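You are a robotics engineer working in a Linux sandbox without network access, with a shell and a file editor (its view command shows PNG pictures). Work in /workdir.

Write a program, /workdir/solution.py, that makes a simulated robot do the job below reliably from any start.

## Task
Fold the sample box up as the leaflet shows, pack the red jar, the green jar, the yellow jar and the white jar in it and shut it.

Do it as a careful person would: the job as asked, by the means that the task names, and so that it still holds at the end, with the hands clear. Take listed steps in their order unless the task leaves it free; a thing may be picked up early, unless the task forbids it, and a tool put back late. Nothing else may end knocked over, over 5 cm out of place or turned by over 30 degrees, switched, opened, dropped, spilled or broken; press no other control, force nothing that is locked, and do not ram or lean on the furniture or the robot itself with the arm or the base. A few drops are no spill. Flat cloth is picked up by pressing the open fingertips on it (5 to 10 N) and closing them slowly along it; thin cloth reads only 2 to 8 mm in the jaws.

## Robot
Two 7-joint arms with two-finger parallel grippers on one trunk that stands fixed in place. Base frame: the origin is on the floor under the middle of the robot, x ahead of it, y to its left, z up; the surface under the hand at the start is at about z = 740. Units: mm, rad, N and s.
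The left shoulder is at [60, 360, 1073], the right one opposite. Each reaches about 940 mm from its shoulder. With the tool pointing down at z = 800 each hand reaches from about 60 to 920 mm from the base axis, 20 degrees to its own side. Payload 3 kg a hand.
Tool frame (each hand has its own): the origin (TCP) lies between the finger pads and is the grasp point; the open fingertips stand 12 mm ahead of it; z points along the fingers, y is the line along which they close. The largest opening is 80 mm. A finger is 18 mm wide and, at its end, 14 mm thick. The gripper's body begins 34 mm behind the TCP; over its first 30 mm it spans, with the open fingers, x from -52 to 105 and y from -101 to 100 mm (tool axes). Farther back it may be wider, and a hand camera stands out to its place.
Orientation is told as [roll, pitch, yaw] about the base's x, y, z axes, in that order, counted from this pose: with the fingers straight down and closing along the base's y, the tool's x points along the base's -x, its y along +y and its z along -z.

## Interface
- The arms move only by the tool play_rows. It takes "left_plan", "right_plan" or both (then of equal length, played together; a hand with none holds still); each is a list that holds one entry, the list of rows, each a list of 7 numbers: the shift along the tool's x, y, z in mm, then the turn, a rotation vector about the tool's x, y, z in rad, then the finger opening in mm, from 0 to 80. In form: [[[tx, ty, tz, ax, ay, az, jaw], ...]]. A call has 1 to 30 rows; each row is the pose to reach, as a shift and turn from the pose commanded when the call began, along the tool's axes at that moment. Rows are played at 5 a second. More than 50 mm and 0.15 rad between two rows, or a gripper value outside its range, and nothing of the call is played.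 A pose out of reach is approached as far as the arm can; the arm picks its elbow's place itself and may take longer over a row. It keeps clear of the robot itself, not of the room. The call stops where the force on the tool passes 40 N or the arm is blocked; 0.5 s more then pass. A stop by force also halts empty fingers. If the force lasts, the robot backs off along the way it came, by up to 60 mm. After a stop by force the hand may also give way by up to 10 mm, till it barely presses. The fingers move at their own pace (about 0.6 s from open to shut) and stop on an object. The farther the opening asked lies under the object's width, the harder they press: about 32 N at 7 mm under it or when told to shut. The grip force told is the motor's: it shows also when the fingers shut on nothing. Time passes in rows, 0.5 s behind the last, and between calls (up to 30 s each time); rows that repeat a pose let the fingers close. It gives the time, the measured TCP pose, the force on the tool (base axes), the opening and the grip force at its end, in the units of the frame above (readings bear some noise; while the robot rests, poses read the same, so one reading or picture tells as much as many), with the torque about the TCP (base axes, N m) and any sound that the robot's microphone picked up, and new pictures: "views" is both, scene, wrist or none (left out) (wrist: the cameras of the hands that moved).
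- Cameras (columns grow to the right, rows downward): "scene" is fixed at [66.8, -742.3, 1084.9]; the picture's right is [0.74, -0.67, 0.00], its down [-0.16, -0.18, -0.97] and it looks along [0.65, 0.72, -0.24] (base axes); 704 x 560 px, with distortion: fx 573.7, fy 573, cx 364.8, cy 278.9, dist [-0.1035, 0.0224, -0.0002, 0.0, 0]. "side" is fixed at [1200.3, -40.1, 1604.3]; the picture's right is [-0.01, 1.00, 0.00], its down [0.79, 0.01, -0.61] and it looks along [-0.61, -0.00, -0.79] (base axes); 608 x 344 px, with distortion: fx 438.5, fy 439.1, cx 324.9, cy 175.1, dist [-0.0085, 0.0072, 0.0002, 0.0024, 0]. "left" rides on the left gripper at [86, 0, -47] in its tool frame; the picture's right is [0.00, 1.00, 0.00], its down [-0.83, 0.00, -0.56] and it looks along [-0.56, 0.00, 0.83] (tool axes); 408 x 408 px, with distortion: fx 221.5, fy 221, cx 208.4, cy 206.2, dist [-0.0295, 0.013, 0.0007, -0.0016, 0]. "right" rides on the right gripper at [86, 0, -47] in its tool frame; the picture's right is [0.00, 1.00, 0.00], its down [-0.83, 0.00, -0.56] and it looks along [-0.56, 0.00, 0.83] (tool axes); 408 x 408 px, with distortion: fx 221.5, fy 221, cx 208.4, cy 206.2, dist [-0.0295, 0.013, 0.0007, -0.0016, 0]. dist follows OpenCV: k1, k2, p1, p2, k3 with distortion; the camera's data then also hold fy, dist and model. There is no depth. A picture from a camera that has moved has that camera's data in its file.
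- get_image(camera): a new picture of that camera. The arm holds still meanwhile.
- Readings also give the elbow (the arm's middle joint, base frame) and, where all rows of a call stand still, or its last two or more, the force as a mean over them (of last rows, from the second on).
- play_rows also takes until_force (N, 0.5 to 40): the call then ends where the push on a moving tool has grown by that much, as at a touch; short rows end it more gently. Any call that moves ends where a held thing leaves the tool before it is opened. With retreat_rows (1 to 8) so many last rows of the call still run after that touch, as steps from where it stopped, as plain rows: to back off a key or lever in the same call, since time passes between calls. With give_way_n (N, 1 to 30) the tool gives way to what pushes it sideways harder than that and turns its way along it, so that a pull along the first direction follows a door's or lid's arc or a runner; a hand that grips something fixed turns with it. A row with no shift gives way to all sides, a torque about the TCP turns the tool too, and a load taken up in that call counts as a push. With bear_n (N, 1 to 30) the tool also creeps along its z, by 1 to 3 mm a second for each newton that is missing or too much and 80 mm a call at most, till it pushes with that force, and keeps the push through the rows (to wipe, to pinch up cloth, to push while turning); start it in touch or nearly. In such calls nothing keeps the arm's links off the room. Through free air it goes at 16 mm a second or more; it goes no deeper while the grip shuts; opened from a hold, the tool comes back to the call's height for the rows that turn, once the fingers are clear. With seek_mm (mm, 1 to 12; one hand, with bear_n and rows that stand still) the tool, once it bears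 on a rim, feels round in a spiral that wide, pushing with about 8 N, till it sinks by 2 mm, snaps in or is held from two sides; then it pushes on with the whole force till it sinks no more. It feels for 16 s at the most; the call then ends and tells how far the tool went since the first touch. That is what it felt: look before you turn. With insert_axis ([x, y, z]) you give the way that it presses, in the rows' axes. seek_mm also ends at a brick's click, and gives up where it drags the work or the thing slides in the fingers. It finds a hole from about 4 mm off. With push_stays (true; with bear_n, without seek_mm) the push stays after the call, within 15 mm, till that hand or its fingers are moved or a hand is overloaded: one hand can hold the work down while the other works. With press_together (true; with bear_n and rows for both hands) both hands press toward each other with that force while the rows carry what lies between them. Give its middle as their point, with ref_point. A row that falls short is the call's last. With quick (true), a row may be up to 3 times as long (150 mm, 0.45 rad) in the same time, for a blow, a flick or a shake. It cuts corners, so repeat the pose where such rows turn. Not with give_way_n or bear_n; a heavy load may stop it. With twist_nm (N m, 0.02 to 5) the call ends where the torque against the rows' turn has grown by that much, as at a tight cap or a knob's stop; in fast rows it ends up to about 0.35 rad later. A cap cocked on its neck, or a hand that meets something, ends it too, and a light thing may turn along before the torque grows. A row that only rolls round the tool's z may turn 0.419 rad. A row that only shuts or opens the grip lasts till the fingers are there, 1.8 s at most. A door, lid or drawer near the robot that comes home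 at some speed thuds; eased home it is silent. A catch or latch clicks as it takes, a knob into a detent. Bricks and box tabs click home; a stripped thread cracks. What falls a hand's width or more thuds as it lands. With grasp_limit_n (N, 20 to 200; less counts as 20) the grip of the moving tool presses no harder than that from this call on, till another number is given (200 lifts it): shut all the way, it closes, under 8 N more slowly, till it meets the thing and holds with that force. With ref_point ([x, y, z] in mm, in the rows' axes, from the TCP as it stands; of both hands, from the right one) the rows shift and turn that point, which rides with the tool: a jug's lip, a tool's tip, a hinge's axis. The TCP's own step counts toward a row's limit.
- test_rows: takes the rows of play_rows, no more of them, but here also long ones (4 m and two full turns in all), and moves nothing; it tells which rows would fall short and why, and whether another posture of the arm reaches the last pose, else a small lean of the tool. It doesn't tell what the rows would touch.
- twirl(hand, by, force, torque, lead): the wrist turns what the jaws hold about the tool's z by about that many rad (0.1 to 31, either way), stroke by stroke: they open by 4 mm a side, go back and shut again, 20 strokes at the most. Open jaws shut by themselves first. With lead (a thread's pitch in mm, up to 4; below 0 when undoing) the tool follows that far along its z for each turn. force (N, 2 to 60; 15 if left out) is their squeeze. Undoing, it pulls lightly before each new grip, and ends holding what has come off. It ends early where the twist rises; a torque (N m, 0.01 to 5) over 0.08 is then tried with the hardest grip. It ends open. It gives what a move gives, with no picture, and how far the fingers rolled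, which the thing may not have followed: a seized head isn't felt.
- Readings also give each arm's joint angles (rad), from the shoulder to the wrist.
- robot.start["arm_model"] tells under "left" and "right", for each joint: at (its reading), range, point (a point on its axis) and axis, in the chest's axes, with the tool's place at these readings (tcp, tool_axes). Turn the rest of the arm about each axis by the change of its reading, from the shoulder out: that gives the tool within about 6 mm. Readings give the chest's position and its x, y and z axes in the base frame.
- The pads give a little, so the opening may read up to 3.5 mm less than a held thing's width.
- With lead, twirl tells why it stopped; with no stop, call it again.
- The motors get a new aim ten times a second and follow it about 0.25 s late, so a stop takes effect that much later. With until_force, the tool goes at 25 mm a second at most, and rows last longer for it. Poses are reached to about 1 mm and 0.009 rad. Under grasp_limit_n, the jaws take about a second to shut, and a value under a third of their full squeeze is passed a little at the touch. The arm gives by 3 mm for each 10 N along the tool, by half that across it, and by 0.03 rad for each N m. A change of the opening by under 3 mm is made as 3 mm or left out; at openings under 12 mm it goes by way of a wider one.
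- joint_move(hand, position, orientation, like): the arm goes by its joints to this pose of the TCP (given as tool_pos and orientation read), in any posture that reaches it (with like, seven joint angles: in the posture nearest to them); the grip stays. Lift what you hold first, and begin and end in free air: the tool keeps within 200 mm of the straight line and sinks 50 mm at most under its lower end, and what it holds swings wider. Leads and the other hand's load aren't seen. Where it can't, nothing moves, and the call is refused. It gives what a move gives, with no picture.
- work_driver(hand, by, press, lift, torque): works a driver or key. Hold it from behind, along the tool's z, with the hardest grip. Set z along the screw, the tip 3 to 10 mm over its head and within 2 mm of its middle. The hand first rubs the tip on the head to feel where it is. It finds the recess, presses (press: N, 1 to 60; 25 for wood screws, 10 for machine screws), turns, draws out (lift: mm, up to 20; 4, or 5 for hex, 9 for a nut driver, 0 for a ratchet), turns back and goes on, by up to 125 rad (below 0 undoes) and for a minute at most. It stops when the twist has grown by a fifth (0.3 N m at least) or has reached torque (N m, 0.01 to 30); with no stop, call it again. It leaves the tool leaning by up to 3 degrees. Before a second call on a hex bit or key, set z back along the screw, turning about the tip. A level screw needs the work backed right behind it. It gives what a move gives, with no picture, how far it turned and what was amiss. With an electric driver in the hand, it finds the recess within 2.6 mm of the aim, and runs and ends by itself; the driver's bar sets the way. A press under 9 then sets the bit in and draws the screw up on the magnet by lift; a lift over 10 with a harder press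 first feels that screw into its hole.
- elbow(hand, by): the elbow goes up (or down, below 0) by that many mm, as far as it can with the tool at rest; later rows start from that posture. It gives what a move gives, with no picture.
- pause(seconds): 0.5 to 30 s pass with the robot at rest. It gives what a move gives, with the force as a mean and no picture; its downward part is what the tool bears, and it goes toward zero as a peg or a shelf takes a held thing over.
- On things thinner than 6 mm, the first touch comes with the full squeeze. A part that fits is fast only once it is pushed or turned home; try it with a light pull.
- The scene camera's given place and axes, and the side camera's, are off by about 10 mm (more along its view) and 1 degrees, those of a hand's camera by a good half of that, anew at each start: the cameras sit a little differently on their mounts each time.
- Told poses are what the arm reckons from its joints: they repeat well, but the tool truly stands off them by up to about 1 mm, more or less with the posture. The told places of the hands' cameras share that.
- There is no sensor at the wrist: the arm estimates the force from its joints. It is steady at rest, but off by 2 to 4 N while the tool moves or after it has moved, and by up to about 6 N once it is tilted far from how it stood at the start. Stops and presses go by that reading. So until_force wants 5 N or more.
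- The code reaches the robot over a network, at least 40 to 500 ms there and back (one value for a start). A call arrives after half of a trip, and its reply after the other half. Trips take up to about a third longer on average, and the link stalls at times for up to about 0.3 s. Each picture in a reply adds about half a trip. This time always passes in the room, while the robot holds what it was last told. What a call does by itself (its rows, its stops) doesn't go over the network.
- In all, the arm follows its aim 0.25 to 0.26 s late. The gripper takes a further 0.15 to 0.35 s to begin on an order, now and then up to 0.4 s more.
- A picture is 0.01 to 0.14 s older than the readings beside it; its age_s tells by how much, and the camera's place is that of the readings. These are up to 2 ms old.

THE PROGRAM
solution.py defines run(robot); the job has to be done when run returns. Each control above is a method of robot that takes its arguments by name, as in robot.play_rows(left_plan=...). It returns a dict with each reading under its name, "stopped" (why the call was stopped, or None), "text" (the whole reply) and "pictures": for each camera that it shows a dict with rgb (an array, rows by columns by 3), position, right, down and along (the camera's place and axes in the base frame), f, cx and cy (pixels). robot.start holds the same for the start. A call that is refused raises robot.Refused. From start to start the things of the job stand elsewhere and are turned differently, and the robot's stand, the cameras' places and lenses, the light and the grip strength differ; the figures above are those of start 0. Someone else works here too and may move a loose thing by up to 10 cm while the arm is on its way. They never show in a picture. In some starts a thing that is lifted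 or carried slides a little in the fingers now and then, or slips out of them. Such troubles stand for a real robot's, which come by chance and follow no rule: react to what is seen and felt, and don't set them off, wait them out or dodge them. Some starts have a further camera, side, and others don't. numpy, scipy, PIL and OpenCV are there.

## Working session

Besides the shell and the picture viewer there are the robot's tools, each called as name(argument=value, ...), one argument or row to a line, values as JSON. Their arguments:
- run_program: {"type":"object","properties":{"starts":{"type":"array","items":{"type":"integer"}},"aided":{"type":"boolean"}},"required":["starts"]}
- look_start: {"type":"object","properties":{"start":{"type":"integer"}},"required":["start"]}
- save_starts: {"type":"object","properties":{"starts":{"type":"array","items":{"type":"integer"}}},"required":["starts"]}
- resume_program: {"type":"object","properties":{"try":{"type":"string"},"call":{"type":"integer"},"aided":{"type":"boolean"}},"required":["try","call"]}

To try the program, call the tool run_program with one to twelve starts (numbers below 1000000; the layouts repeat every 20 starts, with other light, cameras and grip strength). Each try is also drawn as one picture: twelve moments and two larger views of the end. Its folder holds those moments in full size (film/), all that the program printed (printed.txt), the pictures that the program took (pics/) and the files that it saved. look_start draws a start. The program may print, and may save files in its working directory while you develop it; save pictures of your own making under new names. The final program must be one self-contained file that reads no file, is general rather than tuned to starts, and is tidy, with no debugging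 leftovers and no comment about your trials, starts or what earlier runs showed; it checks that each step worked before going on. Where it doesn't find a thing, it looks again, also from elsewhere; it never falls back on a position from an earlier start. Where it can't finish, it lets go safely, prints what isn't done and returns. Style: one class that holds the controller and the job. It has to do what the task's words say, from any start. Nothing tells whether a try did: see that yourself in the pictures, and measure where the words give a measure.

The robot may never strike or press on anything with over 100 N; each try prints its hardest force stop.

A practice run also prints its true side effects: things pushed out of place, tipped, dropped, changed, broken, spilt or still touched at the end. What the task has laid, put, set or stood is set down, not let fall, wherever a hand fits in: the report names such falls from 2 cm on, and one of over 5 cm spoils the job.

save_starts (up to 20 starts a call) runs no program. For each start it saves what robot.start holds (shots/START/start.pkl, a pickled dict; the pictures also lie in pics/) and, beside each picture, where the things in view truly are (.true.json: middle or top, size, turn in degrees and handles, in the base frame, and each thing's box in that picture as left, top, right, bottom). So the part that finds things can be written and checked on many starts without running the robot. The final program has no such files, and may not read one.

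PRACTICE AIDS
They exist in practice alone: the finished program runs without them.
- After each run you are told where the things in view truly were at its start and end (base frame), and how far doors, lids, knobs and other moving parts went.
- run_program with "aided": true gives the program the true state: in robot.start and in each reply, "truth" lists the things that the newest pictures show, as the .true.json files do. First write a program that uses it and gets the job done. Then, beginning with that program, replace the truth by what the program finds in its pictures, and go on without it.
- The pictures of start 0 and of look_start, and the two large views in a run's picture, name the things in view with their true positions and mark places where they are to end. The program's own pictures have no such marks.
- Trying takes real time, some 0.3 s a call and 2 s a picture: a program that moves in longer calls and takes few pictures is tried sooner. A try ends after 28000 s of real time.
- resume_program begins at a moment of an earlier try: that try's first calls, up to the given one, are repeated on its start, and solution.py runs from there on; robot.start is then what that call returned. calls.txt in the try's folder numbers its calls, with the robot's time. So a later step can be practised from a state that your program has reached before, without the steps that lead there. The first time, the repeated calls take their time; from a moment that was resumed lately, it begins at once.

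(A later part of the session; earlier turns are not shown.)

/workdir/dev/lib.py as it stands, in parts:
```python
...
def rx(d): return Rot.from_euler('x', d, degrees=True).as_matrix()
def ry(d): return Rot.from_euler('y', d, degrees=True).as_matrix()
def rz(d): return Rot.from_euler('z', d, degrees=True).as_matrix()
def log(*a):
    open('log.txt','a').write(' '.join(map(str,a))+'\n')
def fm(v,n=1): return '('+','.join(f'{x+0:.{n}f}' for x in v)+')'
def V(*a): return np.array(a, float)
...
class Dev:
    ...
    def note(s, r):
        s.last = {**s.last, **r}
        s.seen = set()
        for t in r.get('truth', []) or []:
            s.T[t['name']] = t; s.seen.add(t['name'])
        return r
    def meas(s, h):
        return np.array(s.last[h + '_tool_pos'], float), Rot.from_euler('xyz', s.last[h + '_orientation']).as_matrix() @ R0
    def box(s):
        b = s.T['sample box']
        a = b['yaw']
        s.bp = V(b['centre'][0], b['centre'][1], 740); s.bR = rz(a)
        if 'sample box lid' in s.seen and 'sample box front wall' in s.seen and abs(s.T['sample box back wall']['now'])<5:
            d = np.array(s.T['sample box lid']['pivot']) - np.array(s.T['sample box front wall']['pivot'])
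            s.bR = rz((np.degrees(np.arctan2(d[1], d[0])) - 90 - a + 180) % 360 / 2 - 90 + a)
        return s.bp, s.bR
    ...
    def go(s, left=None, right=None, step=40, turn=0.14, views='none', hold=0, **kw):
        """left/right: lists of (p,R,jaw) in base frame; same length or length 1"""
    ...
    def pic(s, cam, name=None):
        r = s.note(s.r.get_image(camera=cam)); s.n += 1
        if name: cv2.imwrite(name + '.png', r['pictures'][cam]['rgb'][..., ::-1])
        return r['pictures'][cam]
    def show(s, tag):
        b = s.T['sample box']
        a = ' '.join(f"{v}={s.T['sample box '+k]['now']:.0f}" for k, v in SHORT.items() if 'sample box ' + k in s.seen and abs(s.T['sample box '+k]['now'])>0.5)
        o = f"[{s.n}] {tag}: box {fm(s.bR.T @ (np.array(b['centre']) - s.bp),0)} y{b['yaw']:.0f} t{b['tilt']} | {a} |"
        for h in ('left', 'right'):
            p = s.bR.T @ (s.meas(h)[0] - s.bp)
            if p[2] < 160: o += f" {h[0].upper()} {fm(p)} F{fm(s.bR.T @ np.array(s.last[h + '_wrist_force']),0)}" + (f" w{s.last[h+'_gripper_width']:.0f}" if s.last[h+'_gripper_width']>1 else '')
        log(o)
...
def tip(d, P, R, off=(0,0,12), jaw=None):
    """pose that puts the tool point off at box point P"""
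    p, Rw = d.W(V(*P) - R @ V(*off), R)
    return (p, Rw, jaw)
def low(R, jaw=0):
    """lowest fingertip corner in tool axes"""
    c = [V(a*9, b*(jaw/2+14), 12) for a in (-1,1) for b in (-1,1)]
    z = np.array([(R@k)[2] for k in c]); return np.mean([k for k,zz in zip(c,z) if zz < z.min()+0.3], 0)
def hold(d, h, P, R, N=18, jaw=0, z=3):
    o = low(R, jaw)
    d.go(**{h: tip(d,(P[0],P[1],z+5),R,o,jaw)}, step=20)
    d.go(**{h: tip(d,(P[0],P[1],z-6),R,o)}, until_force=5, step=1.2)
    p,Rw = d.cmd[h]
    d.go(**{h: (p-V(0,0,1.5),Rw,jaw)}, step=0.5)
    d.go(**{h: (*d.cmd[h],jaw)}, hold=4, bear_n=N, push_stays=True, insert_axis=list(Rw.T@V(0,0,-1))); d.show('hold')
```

run_program(
  starts=[2],
  aided=true,
)

```text
start 2: the program ran to its end; ended at 30 s after 17 calls; force stops 0; side effects: sample box is still touched; picture: runs/011_start2/film.png
truly, at the start (base frame, mm): sample box middle [470.0, -57.0, 741.0], turned 180.0 degrees; red jar middle [502.0, 350.0, 755.0], turned -162.0 degrees; sample box inside top [470.0, -58.0, 743.0], turned 180.0 degrees; green jar middle [417.0, 248.0, 755.0], turned 177.0 degrees; yellow jar middle [497.0, 210.0, 755.0], turned -104.0 degrees; white jar middle [342.0, 332.0, 755.0], turned 156.0 degrees; box leaflet middle [766.0, -203.0, 873.0], turned -100.0 degrees; sample box left side middle [583.0, -57.0, 741.0], turned to -0.0 degrees (shut 90.0, open 0.0); sample box left front ear middle [584.0, 45.0, 741.0], turned to -0.0 degrees (shut 90.0, open 0.0); sample box left back ear middle [582.0, -160.0, 741.0], turned to 0.0 degrees (shut 90.0, open 0.0); sample box front wall middle [471.0, 47.0, 741.0], turned to -0.0 degrees (shut 90.0, open 0.0); sample box back wall middle [469.0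, -160.0, 741.0], turned to -0.0 degrees (shut 90.0, open 0.0); sample box wall top middle [471.0, 76.0, 741.0], turned to -0.0 degrees (shut 90.0, open 0.0); sample box inner wall middle [471.0, 106.0, 741.0], turned to -0.0 degrees (shut 90.0, open 0.0); sample box left lid wing middle [571.0, -262.0, 741.0], turned to 0.0 degrees (shut 90.0, open 0.0); sample box lid middle [469.0, -258.0, 741.0], turned to 0.0 degrees (shut 90.0, open 0.0)
truly, at the end (base frame, mm): sample box middle [472.0, -58.0, 741.0], turned -180.0 degrees; red jar middle [502.0, 350.0, 755.0], turned -162.0 degrees; sample box inside top [472.0, -60.0, 743.0], turned -180.0 degrees; green jar middle [417.0, 248.0, 755.0], turned 177.0 degrees; yellow jar middle [497.0, 210.0, 755.0], turned -104.0 degrees; white jar middle [342.0, 332.0, 755.0], turned 156.0 degrees; sample box left side middle [585.0, -58.0, 741.0], turned to 0.0 degrees (shut 90.0, open 0.0); sample box front wall middle [472.0, 45.0, 741.0], turned to 0.0 degrees (shut 90.0, open 0.0); sample box right side middle [359.0, -58.0, 742.0], turned to 1.3 degrees (shut 90.0, open 0.0); sample box left front ear middle [585.0, 45.0, 742.0], turned to 0.0 degrees (shut 90.0, open 0.0); sample box right back ear middle [359.0, -161.0, 742.0], turned to 0.0 degrees (shut 90.0, open 0.0); sample box wall top middle [472.0, 75.0, 742.0], turned to -0.0 degrees (shut 90.0, open 0.0); sample box inner wall middle [472.0, 105.0, 742.0], turned to -0.0 degrees (shut 90.0, open 0.0); sample box back wall middle [472.0, -161.0, 741.0], turned to 0.0 degrees (shut 90.0, open 0.0); sample box left back ear middle [585.0, -160.0, 742.0], turned to 0.0 degrees (shut 90.0, open 0.0); sample box right front ear middle [359.0, 44.0, 742.0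], turned to 0.0 degrees (shut 90.0, open 0.0)
truly, parts that move: sample box left side turns from 90 (shut) to 0 (open) degrees: -0 at the start, -0 to -0 on the way, 0 at the end; sample box left front ear turns from 90 (shut) to 0 (open) degrees: -0 at the start, -0 to -0 on the way, 0 at the end; sample box left back ear turns from 90 (shut) to 0 (open) degrees: 0 at the start, 0 to 0 on the way, 0 at the end; sample box front wall turns from 90 (shut) to 0 (open) degrees: -0 at the start, -0 to -0 on the way, 0 at the end; sample box back wall turns from 90 (shut) to 0 (open) degrees: -0 at the start, -0 to -0 on the way, 0 at the end; sample box wall top turns from 90 (shut) to 0 (open) degrees: -0 at the start, -0 to -0 on the way, -0 at the end; sample box inner wall turns from 90 (shut) to 0 (open) degrees: -0 at the start, -0 to -0 on the way, -0 at the end; sample box left lid wing turns from 90 (shut) to 0 (open) degrees: 0 at the start, 0 to 0 on the way, 0 at the end
```

```bash
cd /workdir; dev/L
```

```text
/workdir/runs/011_start2
  stopped: stopped in row 9 (left hand): the force on the tool changed by as much
[5] hold: box (0,0,1) y180 t0 |  | L (-49.8,-37.5,16.5) F(7,-2,17) R (165.3,49.8,72.0) F(1,-0,0)
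[10] touch: box (-1,-0,1) y180 t0 |  | L (-50.8,-37.3,16.5) F(5,-1,18) R (147.0,50.1,13.0) F(4,-0,-0)
[11] arc: box (-2,1,1) y180 t0 | Rs=1 | L (-51.1,-37.2,16.5) F(5,-0,18) R (130.8,50.0,42.1) F(3,-0,-0)
[12] away: box (-2,1,1) y180 t0 | Rs=1 | L (-51.1,-37.1,16.6) F(4,-1,18) R (169.1,49.7,52.3) F(1,-0,0)
[15] touch: box (-2,1,1) y180 t0 | Rs=1 | L (-51.2,-36.9,16.7) F(4,0,18) R (145.8,50.6,13.0) F(6,-0,2)
[16] arc: box (-2,1,1) y-180 t0 | Rs=1 | L (-51.3,-36.9,16.7) F(3,1,17) R (129.7,49.8,42.8) F(1,0,1)
[17] away: box (-2,1,1) y-180 t0 | Rs=1 | L (-51.4,-36.9,16.7) F(3,1,18) R (168.8,50.2,52.4) F(-0,-1,-0)
```

```bash
cd /workdir; cat > dev/e6.py <<'E'
def run(robot):
    d = Dev(robot); d.box()
    RL = rx(10) @ rz(-90) @ D
    d.go(left=tip(d,(-50,-45,60),RL,(0,0,12),0), right=tip(d,(165,50,60),rz(90)@D,jaw=0))
    hold(d,'left',(-50,-45),RL,N=28)
    d.pic('side')
    X0=lambda:(d.bR.T@(V(*d.T['sample box right side']['pivot'])-d.bp))[0]
    A=lambda:d.T['sample box right side']['now']
    for name,RR,o,j in [('pad',ry(2.5)@rz(90)@D,(0,40,12),80),('outer',rz(90)@D,(0,-14,12),0)]:
        Y=50; x0=X0(); log(name)
        d.go(right=tip(d,(150,Y,40),RR,o,j))
        d.go(right=tip(d,(x0+60,Y,6),RR,o,j), step=10)
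        z=1.5 if j else 1.0
        d.go(right=tip(d,(x0+60,Y,z),RR,o), step=1); d.show('low')
        d.go(right=tip(d,(x0+47.5,Y,z),RR,o), step=2); d.show('touch')
        for a in (5,10,15,20,25,30,35,40):
            t=np.radians(a); r=47.5-0.08*a
            d.go(right=tip(d,(x0+r*np.cos(t),Y,z+r*np.sin(t)),RR,o), step=3); d.show(f'arc {a}')
            if a>5 and A()<a/3: break
        d.go(right=tip(d,(160,Y,45),RR,o), step=10); d.show('away')
        if A()>8: break
    if A()<8: return
    x0=X0(); RR=D; o=(-9,0,12)
    d.go(right=tip(d,(160,Y,50),RR,o,0), step=20)
    d.go(right=tip(d,(150,Y,3),RR,o), step=8)
    d.go(right=tip(d,(x0+51,Y,3),RR,o), step=5); d.show('in')
    def arc2(a):
        t=np.radians(a); r=42
        return tip(d,(x0+r*np.cos(t)+1.5*np.sin(t),Y,1.5+r*np.sin(t)-1.5*np.cos(t)),ry(25)@D,o)
    d.go(right=tip(d,(x0+48,Y,12),RR,o), step=5); d.show('in')
    d.go(right=tip(d,(x0+44,Y,14),ry(25)@D,o), step=5); d.show('in')
    for a1 in (45,60,75,90,105,120):
        d.go(right=[arc2(a) for a in range(max(20,a1-50),a1+1,5)],step=8); d.show(f'arc {a1}')
        d.go(right=[arc2(a) for a in range(a1,max(14,a1-51),-5)],step=8); d.show(f'rel')
    d.note(robot.pause(seconds=20)); d.show('rel')
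    d.pic('side')
E
cat dev/lib.py dev/e6.py > solution.py
```

```text
(no output)
```

run_program(
  starts=[2],
  aided=true,
)

```text
start 2: the program ran to its end; ended at 98 s after 45 calls; force stops 0; side effects: sample box is still touched; sample box right side is still touched; picture: runs/012_start2/film.png
truly, at the start (base frame, mm): sample box middle [470.0, -57.0, 741.0], turned 180.0 degrees; red jar middle [502.0, 350.0, 755.0], turned -162.0 degrees; sample box inside top [470.0, -58.0, 743.0], turned 180.0 degrees; green jar middle [417.0, 248.0, 755.0], turned 177.0 degrees; yellow jar middle [497.0, 210.0, 755.0], turned -104.0 degrees; white jar middle [342.0, 332.0, 755.0], turned 156.0 degrees; box leaflet middle [766.0, -203.0, 873.0], turned -100.0 degrees; sample box left side middle [583.0, -57.0, 741.0], turned to -0.0 degrees (shut 90.0, open 0.0); sample box left front ear middle [584.0, 45.0, 741.0], turned to -0.0 degrees (shut 90.0, open 0.0); sample box left back ear middle [582.0, -160.0, 741.0], turned to 0.0 degrees (shut 90.0, open 0.0); sample box front wall middle [471.0, 47.0, 741.0], turned to -0.0 degrees (shut 90.0, open 0.0); sample box back wall middle [469.0, -160.0, 741.0], turned to -0.0 degrees (shut 90.0, open 0.0); sample box wall top middle [471.0, 76.0, 741.0], turned to -0.0 degrees (shut 90.0, open 0.0); sample box inner wall middle [471.0, 106.0, 741.0], turned to -0.0 degrees (shut 90.0, open 0.0); sample box left lid wing middle [571.0, -262.0, 741.0], turned to 0.0 degrees (shut 90.0, open 0.0); sample box lid middle [469.0, -258.0, 741.0], turned to 0.0 degrees (shut 90.0, open 0.0)
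truly, at the end (base frame, mm): sample box middle [476.0, -60.0, 741.0], turned -179.0 degrees; red jar middle [502.0, 350.0, 755.0], turned -162.0 degrees; sample box inside top [476.0, -61.0, 743.0], turned -179.0 degrees; green jar middle [417.0, 248.0, 755.0], turned 177.0 degrees; yellow jar middle [497.0, 210.0, 755.0], turned -104.0 degrees; white jar middle [342.0, 332.0, 755.0], turned 156.0 degrees; sample box right side middle [380.0, -62.0, 766.0], turned to 67.6 degrees (shut 90.0, open 0.0); sample box right back ear middle [382.0, -164.0, 766.0], turned to 0.1 degrees (shut 90.0, open 0.0); sample box left side middle [589.0, -57.0, 741.0], turned to 0.1 degrees (shut 90.0, open 0.0); sample box front wall middle [474.0, 44.0, 742.0], turned to 0.1 degrees (shut 90.0, open 0.0); sample box left front ear middle [587.0, 45.0, 742.0], turned to 0.0 degrees (shut 90.0, open 0.0); sample box wall top middle [473.0, 73.0, 742.0], turned to -0.0 degrees (shut 90.0, open 0.0); sample box inner wall middle [473.0, 103.0, 742.0], turned to -0.0 degrees (shut 90.0, open 0.0); sample box back wall middle [478.0, -163.0, 741.0], turned to 0.0 degrees (shut 90.0, open 0.0); sample box right front ear middle [377.0, 41.0, 766.0], turned to 0.1 degrees (shut 90.0, open 0.0); sample box left back ear middle [591.0, -160.0, 742.0], turned to 0.0 degrees (shut 90.0, open 0.0)
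truly, parts that move: sample box left side turns from 90 (shut) to 0 (open) degrees: -0 at the start, -0 to 0.1 on the way, 0.1 at the end; sample box left front ear turns from 90 (shut) to 0 (open) degrees: -0 at the start, -0 to -0 on the way, 0 at the end; sample box left back ear turns from 90 (shut) to 0 (open) degrees: 0 at the start, 0 to 0 on the way, 0 at the end; sample box front wall turns from 90 (shut) to 0 (open) degrees: -0 at the start, -0 to 0.1 on the way, 0.1 at the end; sample box back wall turns from 90 (shut) to 0 (open) degrees: -0 at the start, -0 to -0 on the way, 0 at the end; sample box wall top turns from 90 (shut) to 0 (open) degrees: -0 at the start, -0 to -0 on the way, -0 at the end; sample box inner wall turns from 90 (shut) to 0 (open) degrees: -0 at the start, -0 to -0 on the way, -0 at the end; sample box left lid wing turns from 90 (shut) to 0 (open) degrees: 0 at the start, 0 to 0 on the way, 0 at the end
```

```bash
cd /workdir; dev/L
```

```text
/workdir/runs/012_start2
  stopped: stopped in row 7 (left hand): the force on the tool changed by as much
[5] hold: box (0,0,1) y180 t0 |  | L (-49.7,-37.7,16.4) F(10,-4,27) R (165.5,49.7,72.4) F(1,-1,0)
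pad
[9] low: box (-1,-0,1) y180 t0 |  | L (-50.2,-37.6,16.4) F(11,-4,30) R (106.8,50.1,15.9) F(2,-1,1) w80
[10] touch: box (-3,1,1) y180 t0 |  | L (-51.6,-36.9,16.6) F(7,-2,26) R (97.3,50.6,15.4) F(8,1,1) w80
[11] arc 5: box (-3,1,1) y180 t0 | Rs=1 | L (-51.9,-36.8,16.6) F(5,-0,25) R (94.1,50.2,19.9) F(0,-1,-0) w80
[12] arc 10: box (-3,1,1) y180 t0 | Rs=1 | L (-51.9,-36.8,16.5) F(6,-1,28) R (92.8,49.8,23.5) F(2,-0,1) w80
[13] away: box (-3,1,1) y180 t0 | Rs=1 | L (-51.9,-36.8,16.5) F(5,-0,27) R (120.8,50.2,59.3) F(1,-1,-0) w80
outer
[16] low: box (-3,1,1) y180 t0 | Rs=1 | L (-51.9,-36.7,16.6) F(6,-1,28) R (158.0,50.1,13.5) F(2,-1,1)
[17] touch: box (-3,1,1) y-180 t0 |  | L (-52.1,-36.7,16.6) F(5,-0,28) R (148.6,50.6,13.0) F(8,-1,1)
[18] arc 5: box (-4,2,1) y-180 t0 | Rs=4 | L (-52.7,-36.7,16.5) F(4,-0,27) R (148.0,51.4,16.3) F(9,3,-1)
[19] arc 10: box (-4,2,1) y-180 t0 | Rs=8 | L (-52.8,-36.7,16.5) F(4,0,27) R (147.4,51.6,19.8) F(9,3,-2)
[20] arc 15: box (-4,2,1) y-180 t0 | Rs=11 | L (-52.9,-36.7,16.5) F(4,0,26) R (146.3,51.6,23.4) F(8,2,-2)
[21] arc 20: box (-4,2,1) y-180 t0 | Rs=16 | L (-53.1,-36.7,16.5) F(3,-0,26) R (145.1,51.9,27.5) F(9,3,-0)
[22] arc 25: box (-5,2,1) y-180 t0 | Rs=20 | L (-52.9,-36.7,16.4) F(2,0,27) R (143.3,51.8,31.1) F(11,3,-0)
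[23] arc 30: box (-5,2,1) y-179 t0 | Rs=25 | L (-53.1,-36.8,16.4) F(2,0,26) R (141.6,51.9,35.0) F(12,5,-0)
[24] arc 35: box (-5,2,1) y-179 t0 | Rs=29 | L (-53.4,-36.9,16.4) F(2,-0,26) R (139.0,52.0,38.5) F(13,3,1)
[25] arc 40: box (-5,2,1) y-179 t0 | Rs=33 | L (-53.8,-36.9,16.5) F(0,0,27) R (137.3,52.0,41.2) F(14,4,3)
[26] away: box (-5,2,1) y-179 t0 | Rs=10 | L (-53.8,-36.9,16.5) F(1,0,28) R (174.1,50.1,57.9) F(1,-1,-1)
[29] in: box (-5,2,1) y-179 t0 | Rs=10 | L (-53.8,-36.9,16.5) F(1,-0,28) R (141.8,50.0,15.6) F(5,-2,-0)
[30] in: box (-5,2,1) y-179 t0 | Rs=20 | L (-53.8,-36.9,16.5) F(1,0,28) R (139.3,50.2,24.5) F(6,0,0)
[31] in: box (-6,2,1) y-179 t0 | Rs=23 | L (-54.1,-36.7,16.5) F(-0,1,27) R (139.3,50.1,22.4) F(4,0,-1)
[32] arc 45: box (-6,2,1) y-179 t0 | Rs=47 | L (-54.2,-36.7,16.5) F(1,0,28) R (125.7,49.7,38.2) F(4,1,-2)
[33] rel: box (-6,2,1) y-179 t0 | Rs=26 | L (-54.2,-36.7,16.5) F(0,1,28) R (135.8,49.6,19.4) F(7,-1,0)
[34] arc 60: box (-6,2,1) y-179 t0 | Rs=58 | L (-54.2,-36.7,16.5) F(1,0,28) R (117.3,50.0,43.9) F(4,2,-2)
[35] rel: box (-6,2,1) y-179 t0 | Rs=27 | L (-54.2,-36.6,16.5) F(1,0,28) R (134.9,50.4,18.4) F(0,-1,-0)
[36] arc 75: box (-6,2,1) y-179 t0 | Rs=71 | L (-54.2,-36.6,16.5) F(1,0,28) R (108.1,49.7,49.2) F(6,-2,-2)
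[37] rel: box (-6,3,1) y-179 t0 | Rs=34 | L (-54.2,-36.6,16.5) F(0,1,28) R (133.1,50.2,25.5) F(3,-1,-1)
[38] arc 90: box (-6,3,1) y-179 t0 | Rs=86 | L (-54.2,-36.6,16.5) F(0,1,28) R (97.3,49.9,51.2) F(5,-2,-2)
[39] rel: box (-6,3,1) y-179 t0 | Rs=43 | L (-54.2,-36.6,16.5) F(0,1,28) R (127.9,49.7,34.6) F(3,0,-1)
[40] arc 105: box (-6,3,1) y-179 t0 | Rs=101 | L (-54.2,-36.6,16.5) F(1,1,28) R (85.7,50.0,50.7) F(5,-2,-0)
[41] rel: box (-6,3,1) y-179 t0 | Rs=55 | L (-54.2,-36.5,16.5) F(1,1,28) R (119.9,50.6,42.8) F(2,-1,-1)
[42] arc 120: box (-6,3,1) y-179 t0 | Rs=116 | L (-54.2,-36.5,16.5) F(1,1,28) R (75.7,50.3,47.0) F(4,0,1)
[43] rel: box (-6,3,1) y-179 t0 | Rs=67 | L (-54.2,-36.5,16.5) F(0,1,28) R (110.3,49.8,48.3) F(2,-0,-1)
[43] rel: box (-6,3,1) y-179 t0 | Rs=68 | L (-54.1,-36.5,16.5) F(1,1,28) R (110.2,49.7,48.3) F(2,-0,-1)
```

```bash
cd /workdir; cat > dev/e7.py <<'E'
def run(robot):
    d = Dev(robot); d.pic('side'); d.box()
    x0=86.5; Y=60; o=(-9,0,12); d.jaw['right']=0
    def arc2(a,r=42):
        t=np.radians(a)
        return tip(d,(x0+r*np.cos(t)+1.5*np.sin(t),Y,1.5+r*np.sin(t)-1.5*np.cos(t)),ry(30)@D,o)
    d.go(right=[arc2(a) for a in (60,50)],step=8); d.show('rel')
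    for a1,w in ((120,0),(120,20),(135,0),(150,0),(165,0),(175,0)):
        d.go(right=[arc2(a) for a in range(max(50,a1-70),a1+1,5)],step=8); d.show(f'arc {a1}')
        if w: d.note(robot.pause(seconds=w))
        d.go(right=[arc2(a) for a in range(a1,max(49,a1-76),-5)],step=8); d.show(f'rel')
    d.note(robot.pause(seconds=30)); d.show('rel')
    d.pic('side')
E
cat dev/lib.py dev/e7.py > solution.py
```

```text
(no output)
```

resume_program(
  try="012_start2",
  call=43,
  aided=true,
)

```text
start 2: the program ran to its end; ended at 172 s after 17 calls; force stops 2, the hardest at 48 N; side effects: sample box is still touched; sample box right side is still touched; sample box right back ear is still touched; picture: runs/013_start2/film.png
truly, at the start (base frame, mm): sample box middle [470.0, -57.0, 741.0], turned 180.0 degrees; red jar middle [502.0, 350.0, 755.0], turned -162.0 degrees; sample box inside top [470.0, -58.0, 743.0], turned 180.0 degrees; green jar middle [417.0, 248.0, 755.0], turned 177.0 degrees; yellow jar middle [497.0, 210.0, 755.0], turned -104.0 degrees; white jar middle [342.0, 332.0, 755.0], turned 156.0 degrees; box leaflet middle [766.0, -203.0, 873.0], turned -100.0 degrees; sample box left side middle [583.0, -57.0, 741.0], turned to -0.0 degrees (shut 90.0, open 0.0); sample box left front ear middle [584.0, 45.0, 741.0], turned to -0.0 degrees (shut 90.0, open 0.0); sample box left back ear middle [582.0, -160.0, 741.0], turned to 0.0 degrees (shut 90.0, open 0.0); sample box front wall middle [471.0, 47.0, 741.0], turned to -0.0 degrees (shut 90.0, open 0.0); sample box back wall middle [469.0, -160.0, 741.0], turned to -0.0 degrees (shut 90.0, open 0.0); sample box wall top middle [471.0, 76.0, 741.0], turned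 to -0.0 degrees (shut 90.0, open 0.0); sample box inner wall middle [471.0, 106.0, 741.0], turned to -0.0 degrees (shut 90.0, open 0.0); sample box left lid wing middle [571.0, -262.0, 741.0], turned to 0.0 degrees (shut 90.0, open 0.0); sample box lid middle [469.0, -258.0, 741.0], turned to 0.0 degrees (shut 90.0, open 0.0)
truly, at the end (base frame, mm): sample box middle [480.0, -60.0, 741.0], turned -178.0 degrees; red jar middle [502.0, 350.0, 755.0], turned -162.0 degrees; sample box inside top [480.0, -62.0, 743.0], turned -178.0 degrees; green jar middle [417.0, 248.0, 755.0], turned 177.0 degrees; yellow jar middle [497.0, 210.0, 755.0], turned -104.0 degrees; white jar middle [342.0, 332.0, 755.0], turned 156.0 degrees; sample box right back ear middle [409.0, -158.0, 771.0], turned to -38.7 degrees (shut 90.0, open 0.0); sample box right side middle [416.0, -62.0, 755.0], turned to 148.7 degrees (shut 90.0, open 0.0); sample box left side middle [593.0, -57.0, 742.0], turned to 0.1 degrees (shut 90.0, open 0.0); sample box front wall middle [477.0, 43.0, 742.0], turned to 0.0 degrees (shut 90.0, open 0.0); sample box back wall middle [483.0, -163.0, 741.0], turned to 0.1 degrees (shut 90.0, open 0.0); sample box left front ear middle [590.0, 45.0, 742.0], turned to 0.0 degrees (shut 90.0, open 0.0); sample box wall top middle [476.0, 73.0, 742.0], turned to -0.0 degrees (shut 90.0, open 0.0); sample box inner wall middle [476.0, 102.0, 742.0], turned to -0.0 degrees (shut 90.0, open 0.0); sample box right front ear middle [404.0, 33.0, 771.0], turned to -39.6 degrees (shut 90.0, open 0.0); sample box right lid wing middle [384.0, -268.0, 742.0], turned to 0.0 degrees (shut 90.0, open 0.0)
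truly, parts that move: sample box left side turns from 90 (shut) to 0 (open) degrees: -0 at the start, -0 to 0.1 on the way, 0.1 at the end; sample box left front ear turns from 90 (shut) to 0 (open) degrees: -0 at the start, -0 to 0.1 on the way, 0 at the end; sample box left back ear turns from 90 (shut) to 0 (open) degrees: 0 at the start, 0 to 0.1 on the way, 0.1 at the end; sample box front wall turns from 90 (shut) to 0 (open) degrees: -0 at the start, -0 to 0.1 on the way, 0 at the end; sample box back wall turns from 90 (shut) to 0 (open) degrees: -0 at the start, -0 to 0.2 on the way, 0.1 at the end; sample box wall top turns from 90 (shut) to 0 (open) degrees: -0 at the start, -0 to -0 on the way, -0 at the end; sample box inner wall turns from 90 (shut) to 0 (open) degrees: -0 at the start, -0 to -0 on the way, -0 at the end; sample box left lid wing turns from 90 (shut) to 0 (open) degrees: 0 at the start, 0 to 0 on the way, 0 at the end
```

```bash
cd /workdir; dev/L
```

```text
/workdir/runs/013_start2
[2] rel: box (0,0,1) y-179 t0 | Rs=58 | L (-49.0,-38.6,16.6) F(1,1,28) R (128.6,60.5,38.3) F(1,-0,0)
[3] arc 120: box (0,0,1) y-179 t0 | Rs=119 | L (-49.0,-38.6,16.6) F(0,1,28) R (80.9,60.6,44.9) F(5,-1,-1)
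[4] rel: box (0,0,1) y-179 t0 | Rs=62 | L (-49.0,-38.6,16.6) F(0,1,28) R (128.5,60.1,38.4) F(2,-2,-2)
[5] arc 120: box (0,0,1) y-179 t0 | Rs=118 | L (-49.0,-38.6,16.6) F(1,1,28) R (81.6,59.8,44.9) F(3,-1,0)
[6] rel: box (0,0,1) y-179 t0 | Rs=70 | L (-48.9,-38.4,16.6) F(1,1,28) R (128.6,60.3,38.4) F(2,-1,-2)
[7] arc 135: box (0,0,1) y-179 t0 | Rs=134 | L (-48.9,-38.4,16.6) F(1,1,28) R (72.2,60.7,38.2) F(5,-0,2)
[8] rel: box (0,0,1) y-179 t0 | Rs=73 | L (-48.9,-38.4,16.6) F(1,1,28) R (122.6,59.8,43.1) F(1,-1,-2)
[9] arc 150: box (0,0,1) y-179 t0 | Rs=143 Rfe=-17 Rbe=-17 | L (-48.9,-38.4,16.6) F(-0,1,27) R (67.5,60.3,33.2) F(11,-1,12)
[10] rel: box (0,0,1) y-179 t0 | Rs=79 Rbe=-6 | L (-48.9,-38.4,16.6) F(1,1,28) R (112.5,60.6,47.6) F(-0,-1,-0)
  SHORT right [-4.  -0.4  9.2] 
[11] arc 165: box (0,0,1) y-179 t0 | Rs=151 Rfe=-41 Rbe=-41 | L (-48.9,-38.4,16.6) F(-0,2,27) R (64.2,60.3,28.9) F(13,1,29)
[12] rel: box (0,0,1) y-179 t0 | Rs=89 Rbe=-22 | L (-48.9,-38.4,16.6) F(1,1,28) R (101.7,59.9,49.5) F(2,0,-1)
  stopped: stopped in row 16 (right hand): the force on the tool passed its limit
[13] arc 175: box (-2,0,1) y-178 t0 | Rs=150 Rfe=-42 Rbe=-41 | L (-49.8,-39.0,17.0) F(2,2,3) R (63.4,60.0,29.5) F(2,-1,8)
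  stopped: stopped in row 4 (right hand): the force on the tool passed its limit 
[14] rel: box (-4,0,1) y-178 t0 | Rs=149 Rfe=-38 Rbe=-38 | L (-49.4,-39.6,16.9) F(0,2,1) R (62.3,59.2,30.0) F(3,-0,9)
[14] rel: box (-4,0,1) y-178 t0 | Rs=149 Rfe=-40 Rbe=-39 | L (-49.9,-38.9,17.1) F(3,2,2) R (62.0,59.3,29.8) F(3,-0,8)
```

```bash
cd /workdir; cat > dev/e7.py <<'E'
def run(robot):
    d = Dev(robot); d.pic('side'); d.box()
    x0=86.5; Y=60; o=(-9,0,12); d.jaw['right']=0
    def arc2(a,r=42):
        t=np.radians(a)
        return tip(d,(x0+r*np.cos(t)+1.5*np.sin(t),Y,1.5+r*np.sin(t)-1.5*np.cos(t)),ry(30)@D,o)
    d.go(right=[arc2(a) for a in (60,50)],step=8); d.show('rel')
    d.note(robot.pause(seconds=30)); d.show('rel+30')
    for a1,w in ((135,0),(135,5),(135,10),(135,15),(135,30),(135,60),(135,120),(140,30)):
        d.go(right=[arc2(a) for a in range(65,a1+1,10)]+[arc2(a1)],step=12); d.show(f'arc {a1} {w}')
        t=time.time()
        while w: d.note(robot.pause(seconds=min(w,30))); w-=min(w,30)
        d.go(right=[arc2(a) for a in range(a1,60,-10)],step=12); d.show(f'rel {time.time()-t:.0f}')
    for i in range(3): d.note(robot.pause(seconds=30)); d.show('rel+30')
E
cat dev/lib.py dev/e7.py > solution.py
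```

```text
(no output)
```

resume_program(
  try="012_start2",
  call=43,
  aided=true,
)

```text
start 2: the program ran to its end; ended at 514 s after 33 calls; force stops 0; side effects: sample box is still touched; picture: runs/014_start2/film.png
truly, at the start (base frame, mm): sample box middle [470.0, -57.0, 741.0], turned 180.0 degrees; red jar middle [502.0, 350.0, 755.0], turned -162.0 degrees; sample box inside top [470.0, -58.0, 743.0], turned 180.0 degrees; green jar middle [417.0, 248.0, 755.0], turned 177.0 degrees; yellow jar middle [497.0, 210.0, 755.0], turned -104.0 degrees; white jar middle [342.0, 332.0, 755.0], turned 156.0 degrees; box leaflet middle [766.0, -203.0, 873.0], turned -100.0 degrees; sample box left side middle [583.0, -57.0, 741.0], turned to -0.0 degrees (shut 90.0, open 0.0); sample box left front ear middle [584.0, 45.0, 741.0], turned to -0.0 degrees (shut 90.0, open 0.0); sample box left back ear middle [582.0, -160.0, 741.0], turned to 0.0 degrees (shut 90.0, open 0.0); sample box front wall middle [471.0, 47.0, 741.0], turned to -0.0 degrees (shut 90.0, open 0.0); sample box back wall middle [469.0, -160.0, 741.0], turned to -0.0 degrees (shut 90.0, open 0.0); sample box wall top middle [471.0, 76.0, 741.0], turned to -0.0 degrees (shut 90.0, open 0.0); sample box inner wall middle [471.0, 106.0, 741.0], turned to -0.0 degrees (shut 90.0, open 0.0); sample box left lid wing middle [571.0, -262.0, 741.0], turned to 0.0 degrees (shut 90.0, open 0.0); sample box lid middle [469.0, -258.0, 741.0], turned to 0.0 degrees (shut 90.0, open 0.0)
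truly, at the end (base frame, mm): sample box middle [476.0, -61.0, 741.0], turned -178.0 degrees; red jar middle [502.0, 350.0, 755.0], turned -162.0 degrees; sample box inside top [476.0, -62.0, 743.0], turned -178.0 degrees; green jar middle [417.0, 248.0, 755.0], turned 177.0 degrees; yellow jar middle [497.0, 210.0, 755.0], turned -104.0 degrees; white jar middle [342.0, 332.0, 755.0], turned 156.0 degrees; sample box right back ear middle [389.0, -166.0, 768.0], turned to -0.8 degrees (shut 90.0, open 0.0); sample box right side middle [386.0, -63.0, 768.0], turned to 81.8 degrees (shut 90.0, open 0.0); sample box left side middle [589.0, -57.0, 742.0], turned to 0.2 degrees (shut 90.0, open 0.0); sample box front wall middle [473.0, 43.0, 742.0], turned to 0.1 degrees (shut 90.0, open 0.0); sample box left front ear middle [586.0, 45.0, 742.0], turned to 0.1 degrees (shut 90.0, open 0.0); sample box wall top middle [472.0, 72.0, 742.0], turned to -0.1 degrees (shut 90.0, open 0.0); sample box back wall middle [480.0, -164.0, 741.0], turned to 0.0 degrees (shut 90.0, open 0.0); sample box inner wall middle [471.0, 102.0, 742.0], turned to -0.0 degrees (shut 90.0, open 0.0); sample box right lid wing middle [381.0, -268.0, 742.0], turned to -0.0 degrees (shut 90.0, open 0.0); sample box right front ear middle [382.0, 39.0, 768.0], turned to -0.8 degrees (shut 90.0, open 0.0)
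truly, parts that move: sample box left side turns from 90 (shut) to 0 (open) degrees: -0 at the start, -0 to 0.2 on the way, 0.2 at the end; sample box left front ear turns from 90 (shut) to 0 (open) degrees: -0 at the start, -0 to 0.1 on the way, 0.1 at the end; sample box left back ear turns from 90 (shut) to 0 (open) degrees: 0 at the start, 0 to 0 on the way, 0 at the end; sample box front wall turns from 90 (shut) to 0 (open) degrees: -0 at the start, -0 to 0.1 on the way, 0.1 at the end; sample box back wall turns from 90 (shut) to 0 (open) degrees: -0 at the start, -0 to -0 on the way, 0 at the end; sample box wall top turns from 90 (shut) to 0 (open) degrees: -0 at the start, -0.1 to -0 on the way, -0.1 at the end; sample box inner wall turns from 90 (shut) to 0 (open) degrees: -0 at the start, -0 to -0 on the way, -0 at the end; sample box left lid wing turns from 90 (shut) to 0 (open) degrees: 0 at the start, 0 to 0 on the way, 0 at the end
```

```bash
cd /workdir; dev/L | cut -d'|' -f1,2
```

```text
/workdir/runs/014_start2
[2] rel: box (0,0,1) y-179 t0 | Rs=58 
[2] rel+30: box (0,0,1) y-179 t0 | Rs=58 
[3] arc 135 0: box (0,0,1) y-179 t0 | Rs=134 
[4] rel 2: box (0,0,1) y-179 t0 | Rs=69 
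[5] arc 135 5: box (0,0,1) y-179 t0 | Rs=134 
[6] rel 7: box (0,0,1) y-179 t0 | Rs=79 
[7] arc 135 10: box (0,0,1) y-179 t0 | Rs=134 
[8] rel 10: box (0,0,1) y-179 t0 | Rs=80 
[9] arc 135 15: box (0,0,1) y-179 t0 | Rs=134 
[10] rel 15: box (0,0,1) y-179 t0 | Rs=80 
[11] arc 135 30: box (0,0,1) y-179 t0 | Rs=134 
[12] rel 29: box (0,0,1) y-179 t0 | Rs=80 
[13] arc 135 60: box (0,0,1) y-179 t0 | Rs=134 
[14] rel 58: box (0,0,1) y-179 t0 | Rs=80 
[15] arc 135 120: box (0,0,1) y-179 t0 | Rs=134 
[16] rel 126: box (0,0,1) y-178 t0 | Rs=80 
[17] arc 140 30: box (0,0,1) y-178 t0 | Rs=137 Rfe=-4 Rbe=-4 
[18] rel 34: box (-1,1,1) y-178 t0 | Rs=82 Rfe=-1 Rbe=-1 
[18] rel+30: box (0,1,1) y-178 t0 | Rs=82 Rfe=-1 Rbe=-1 
[18] rel+30: box (0,1,1) y-178 t0 | Rs=82 Rfe=-1 Rbe=-1 
[18] rel+30: box (0,1,1) y-178 t0 | Rs=82 Rfe=-1 Rbe=-1 
```

```bash
cd /workdir; cat >> dev/lib.py <<'E'
Z=V(0,0,1)
def ang(d,n): return d.T['sample box '+n]['now']
def rebox(d):
    b=d.T['sample box']; d.bp=V(b['centre'][0],b['centre'][1],740); d.bR=rz(b['yaw'])
def boxpt(d,h,o):
    p,R=d.cmd[h]; return d.bR.T@(p+R@V(*o)-d.bp)
def wait(d,s): d.note(d.r.pause(seconds=s))
def face(R,u):
    """bottom edge of the closed fingers that leads toward -u"""
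    t=-(R.T@u)
    return V(9*np.sign(t[0]),0,12) if abs(t[0])>abs(t[1]) else V(0,14*np.sign(t[1]),12)
def lift_edge(d,h,E,u,L,R,top=38,pre=4.5,dwell=3):
    E=V(*E); u=V(*u); o=face(R,u); g=lambda P,**k: d.go(**{h:tip(d,P,R,o,0)},**k)
    g(E+u*8+Z*30); g(E+u*8+Z*4,step=10)
    g(E+u*8-Z*2,step=1,until_force=5); z=boxpt(d,h,o)[2]+0.7
    g(E+u*8+Z*z,step=1)
    g(E-u*8+Z*z,step=1.2,until_force=6); P=boxpt(d,h,o); d.show(f'edge {fm(P)}')
    H=P-u*L
    w=[tip(d,P-u*pre,R,o)]
    d.go(**{h:w},step=2)
    w=[tip(d,H+(L-pre-0.06*a)*(u*np.cos(np.radians(a))+Z*np.sin(np.radians(a))),R,o) for a in np.arange(2,top+.1,3)]
    d.go(**{h:w},step=8,hold=int(dwell*5)); d.show('lifted')
    P=boxpt(d,h,o); g(P+u*22+Z*4,step=8); d.show('off')
def overfold(d,h,H,u,L,R,a0,a1,r=43,dwell=6,w_=Z):
    H=V(*H); u=V(*u); o=face(R,u); g=lambda P,**k: d.go(**{h:tip(d,P,R,o,0)},**k)
    g(H+u*(L+8)+Z*25); g(H+u*(L+8)+Z*1,step=6)
    w=[]
    for a in np.arange(a0,a1+.1,(a1-a0)/np.ceil((a1-a0)/6)):
        t=np.radians(a); e=u*np.cos(t)+Z*np.sin(t); n=u*np.sin(t)-Z*np.cos(t)
        if a<90:
            c=H+L*e+1.5*n; P=c-Z*min(c[2]-2.5,L-r)
        else: P=H+r*e+1.5*n
        w.append(tip(d,P,R,o))
    d.go(**{h:w},step=10); d.show('over'); wait(d,dwell)
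    d.go(**{h:w[::-2][:6]},step=14); P=boxpt(d,h,o); g(P+u*10+Z*30); d.show('rest')
E
cat > dev/e8.py <<'E'
def run(robot):
    d = Dev(robot); d.box()
    RL = rx(12) @ rz(-90) @ D
    RR = rz(90) @ D
    d.go(left=tip(d,(0,-20,80),rz(-90)@D,(0,0,12),80), right=tip(d,(100,170,120),RR,jaw=0))
    hold(d,'left',(0,-20),rz(-90)@D,N=8,jaw=80)
    p,R=d.cmd['left']
    d.go(left=(p+d.bR@V(30,55,0),R,80),step=4,bear_n=8); d.show('dragged')
    d.go(left=tip(d,(30,0,30),rz(-90)@D,(0,0,12),80),step=10)
    d.pic('side'); d.box()
    hold(d,'left',(0,-60),RL,N=25,jaw=80)
    d.go(right=tip(d,(155,55,60),RR,jaw=0))
    lift_edge(d,'right',(140,55,0),(1,0,0),53.5,RR)
    d.go(right=[tip(d,(155,110,80),RR,jaw=0),tip(d,(-155,110,80),RR,jaw=0),tip(d,(-155,55,60),RR,jaw=0)])
    lift_edge(d,'right',(-140,55,0),(-1,0,0),53.5,RR)
    d.pic('side')
E
cat dev/lib.py dev/e8.py > solution.py
```

```text
(no output)
```

run_program(
  starts=[2],
  aided=true,
)

```text
start 2: the program ran to its end; ended at 60 s after 31 calls; force stops 0; side effects: sample box is still touched; picture: runs/015_start2/film.png
truly, at the start (base frame, mm): sample box middle [470.0, -57.0, 741.0], turned 180.0 degrees; red jar middle [502.0, 350.0, 755.0], turned -162.0 degrees; sample box inside top [470.0, -58.0, 743.0], turned 180.0 degrees; green jar middle [417.0, 248.0, 755.0], turned 177.0 degrees; yellow jar middle [497.0, 210.0, 755.0], turned -104.0 degrees; white jar middle [342.0, 332.0, 755.0], turned 156.0 degrees; box leaflet middle [766.0, -203.0, 873.0], turned -100.0 degrees; sample box left side middle [583.0, -57.0, 741.0], turned to -0.0 degrees (shut 90.0, open 0.0); sample box left front ear middle [584.0, 45.0, 741.0], turned to -0.0 degrees (shut 90.0, open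 0.0); sample box left back ear middle [582.0, -160.0, 741.0], turned to 0.0 degrees (shut 90.0, open 0.0); sample box front wall middle [471.0, 47.0, 741.0], turned to -0.0 degrees (shut 90.0, open 0.0); sample box back wall middle [469.0, -160.0, 741.0], turned to -0.0 degrees (shut 90.0, open 0.0); sample box wall top middle [471.0, 76.0, 741.0], turned to -0.0 degrees (shut 90.0, open 0.0); sample box inner wall middle [471.0, 106.0, 741.0], turned to -0.0 degrees (shut 90.0, open 0.0); sample box left lid wing middle [571.0, -262.0, 741.0], turned to 0.0 degrees (shut 90.0, open 0.0); sample box lid middle [469.0, -258.0, 741.0], turned to 0.0 degrees (shut 90.0, open 0.0)
truly, at the end (base frame, mm): sample box middle [458.0, -96.0, 741.0], turned -179.0 degrees; red jar middle [502.0, 350.0, 755.0], turned -162.0 degrees; sample box inside top [458.0, -98.0, 743.0], turned -179.0 degrees; green jar middle [417.0, 248.0, 755.0], turned 177.0 degrees; yellow jar middle [497.0, 210.0, 755.0], turned -104.0 degrees; white jar middle [342.0, 332.0, 755.0], turned 156.0 degrees; sample box front wall middle [456.0, 7.0, 742.0], turned to 0.0 degrees (shut 90.0, open 0.0); sample box left back ear middle [572.0, -197.0, 748.0], turned to 0.0 degrees (shut 90.0, open 0.0); sample box wall top middle [455.0, 37.0, 742.0], turned to -0.0 degrees (shut 90.0, open 0.0); sample box left side middle [570.0, -94.0, 748.0], turned to 14.5 degrees (shut 90.0, open 0.0); sample box inner wall middle [455.0, 66.0, 742.0], turned to -0.0 degrees (shut 90.0, open 0.0); sample box right front ear middle [344.0, 4.0, 747.0], turned to 0.0 degrees (shut 90.0, open 0.0); sample box right side middle [345.0, -99.0, 747.0], turned to 12.7 degrees (shut 90.0, open 0.0); sample box left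 front ear middle [568.0, 8.0, 748.0], turned to 0.0 degrees (shut 90.0, open 0.0); sample box back wall middle [460.0, -200.0, 741.0], turned to 0.0 degrees (shut 90.0, open 0.0); box leaflet middle [777.0, -205.0, 873.0], turned -100.0 degrees
truly, parts that move: sample box left side turns from 90 (shut) to 0 (open) degrees: -0 at the start, -0 to 35 on the way, 14.5 at the end; sample box left front ear turns from 90 (shut) to 0 (open) degrees: -0 at the start, -0 to -0 on the way, 0 at the end; sample box left back ear turns from 90 (shut) to 0 (open) degrees: 0 at the start, 0 to 0 on the way, 0 at the end; sample box front wall turns from 90 (shut) to 0 (open) degrees: -0 at the start, -0 to -0 on the way, 0 at the end; sample box back wall turns from 90 (shut) to 0 (open) degrees: -0 at the start, -0 to -0 on the way, 0 at the end; sample box wall top turns from 90 (shut) to 0 (open) degrees: -0 at the start, -0 to -0 on the way, -0 at the end; sample box inner wall turns from 90 (shut) to 0 (open) degrees: -0 at the start, -0 to -0 on the way, -0 at the end; sample box left lid wing turns from 90 (shut) to 0 (open) degrees: 0 at the start, 0 to 0 on the way, 0 at the end
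```

```bash
cd /workdir; dev/L
```

```text
/workdir/runs/015_start2
  stopped: stopped in row 9 (left hand): the force on the tool changed by as much
[5] hold: box (0,0,1) y180 t0 |  | L (0.3,-19.7,15.4) F(3,-1,9) w80 R (100.2,169.8,132.2) F(1,-0,0)
[6] dragged: box (14,38,1) y-179 t0 |  | L (29.9,35.2,15.5) F(1,0,4) w80 R (100.1,169.8,132.2) F(1,1,2)
  stopped: stopped in row 6 (left hand): the force on the tool changed by as much
[12] hold: box (0,0,1) y-179 t0 |  | L (0.2,-53.2,16.4) F(7,-3,24) w80 R (88.1,130.1,132.3) F(1,0,1)
  stopped: stopped in row 6 (right hand): the force on the tool changed by as muc
  stopped: stopped in row 14 (right hand): the force on the tool changed by as mu
[18] edge (135.8,55.0,1.2): box (-2,1,1) y-179 t0 |  | L (-1.6,-52.7,16.6) F(4,-0,24) w80 R (149.8,55.7,13.5) F(1,-0,-0)
[20] lifted: box (-6,1,1) y-178 t0 | Rs=32 | L (-3.8,-52.7,16.9) F(-3,-1,25) w80 R (136.3,56.7,41.6) F(11,4,3)
[21] off: box (-6,1,1) y-178 t0 | Rs=13 | L (-3.8,-52.7,16.9) F(-3,-1,25) w80 R (155.6,54.9,45.8) F(1,-1,1)
  stopped: stopped in row 6 (right hand): the force on the tool changed by as muc
  stopped: stopped in row 6 (right hand): the force on the tool changed by as muc
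[27] edge (-144.1,55.0,2.2): box (-5,1,1) y-178 t0 | Ls=1 Rs=13 | L (-3.4,-52.2,16.8) F(-2,-0,25) w80 R (-158.1,56.3,15.1) F(-0,-1,-1)
[29] lifted: box (-3,1,1) y-179 t0 | Ls=35 Rs=13 | L (-1.7,-52.0,16.8) F(1,-1,26) w80 R (-144.9,57.8,44.7) F(-6,3,2)
[30] off: box (-3,1,1) y-179 t0 | Ls=14 Rs=13 | L (-1.7,-52.0,16.8) F(0,-1,26) w80 R (-163.6,55.4,47.0) F(3,-0,0)
```

```bash
cd /workdir; cat >> dev/lib.py <<'E'
def raise2(d,h,H,u,L,R,a0,a1,dwell=4,r=43):
    H=V(*H); u=V(*u); o=face(R,u); g=lambda P,**k: d.go(**{h:tip(d,P,R,o,0)},**k)
    def pt(a):
        t=np.radians(a); e=u*np.cos(t)+Z*np.sin(t); n=u*np.sin(t)-Z*np.cos(t)
        if a<90:
            c=H+L*e+1.5*n; return c-Z*min(c[2]-2.5,np.interp(a,[10,30,90],[6,10,L-r]))
        return H+r*e+1.5*n
    P=pt(a0); g(P+u*10+Z*40); g(P+u*10,step=8)
    w=[tip(d,pt(a),R,o) for a in np.linspace(a0,a1,int((a1-a0)/6)+2)]
    d.go(**{h:w},step=10); d.show('over'); wait(d,dwell)
    d.go(**{h:[tip(d,pt(a),R,o) for a in np.linspace(a1,0.45*a1,6)]},step=14); P=boxpt(d,h,o); g(P+u*6+Z*45); d.show('rest')
def ear(d,h,sx,sy,R,a1=150,z=30,r=42,dwell=6,lean=6):
    H=V(sx*(86.5+lean),sy*73.2,z); X=V(sx,0,0); Y=V(0,sy,0)
    def pt(a):
        t=np.radians(a); e=Y*np.cos(t)-X*np.sin(t); n=X*np.cos(t)+Y*np.sin(t); k=R.T@n
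        return H+r*e+n*(1.5+9*abs(k[0])+15*abs(k[1]))
    g=lambda P,**k: d.go(**{h:tip(d,P,R,jaw=0)},**k)
    g(pt(-15)+Z*50); g(pt(-15),step=15)
    d.go(**{h:[tip(d,pt(a),R) for a in np.linspace(-5,a1,16)]},step=12); d.show('ear over'); wait(d,dwell)
    d.go(**{h:[tip(d,pt(a),R) for a in np.linspace(a1,75,7)]},step=14); g(pt(75)+Z*50); d.show('ear rest')
def off(d,h,dz=40):
    p,R=d.meas(h); d.cmd[h]=(p,R); d.go(**{h:(p+Z*dz,R,None)},step=15)
E
cat > dev/e9.py <<'E'
def run(robot):
    d = Dev(robot); d.pic('side'); d.box(); d.jaw.update(left=80,right=0)
    RL = rx(12) @ rz(-90) @ D
    RR = rz(90) @ D
    raise2(d,'right',(-86.5,55,1.5),(-1,0,0),53.5,RR,12,62)
    d.go(right=[tip(d,(-130,110,90),RR,jaw=0),tip(d,(155,110,90),RR,jaw=0)])
    raise2(d,'right',(86.5,55,1.5),(1,0,0),53.5,RR,12,62)
    off(d,'left',30); d.go(left=tip(d,(0,-165,30),RL,low(RL,80)))
    rebox(d)
    hold(d,'left',(0,-165),RL,N=20,jaw=80)
    raise2(d,'right',(86.5,0,1.5),(1,0,0),53.5,RR,30,138,dwell=7)
    d.go(right=tip(d,(-130,0,90),RR,jaw=0))
    raise2(d,'right',(-86.5,0,1.5),(-1,0,0),53.5,RR,30,138,dwell=7)
    d.pic('side'); rebox(d)
    ear(d,'right',-1,1,D)
    ear(d,'right',1,1,D)
    RH=rx(-12)@rz(90)@D
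    d.go(right=tip(d,(0,170,60),RH,low(RH,80),80))
    hold(d,'right',(0,170),RH,N=20,jaw=80)
    off(d,'left',90); rebox(d)
    d.go(left=tip(d,(0,-130,90),D,jaw=0))
    ear(d,'left',-1,-1,D)
    ear(d,'left',1,-1,D)
    d.pic('side'); d.show('end'); d.pic('scene')
E
cat dev/lib.py dev/e9.py > solution.py
```

```text
(no output)
```

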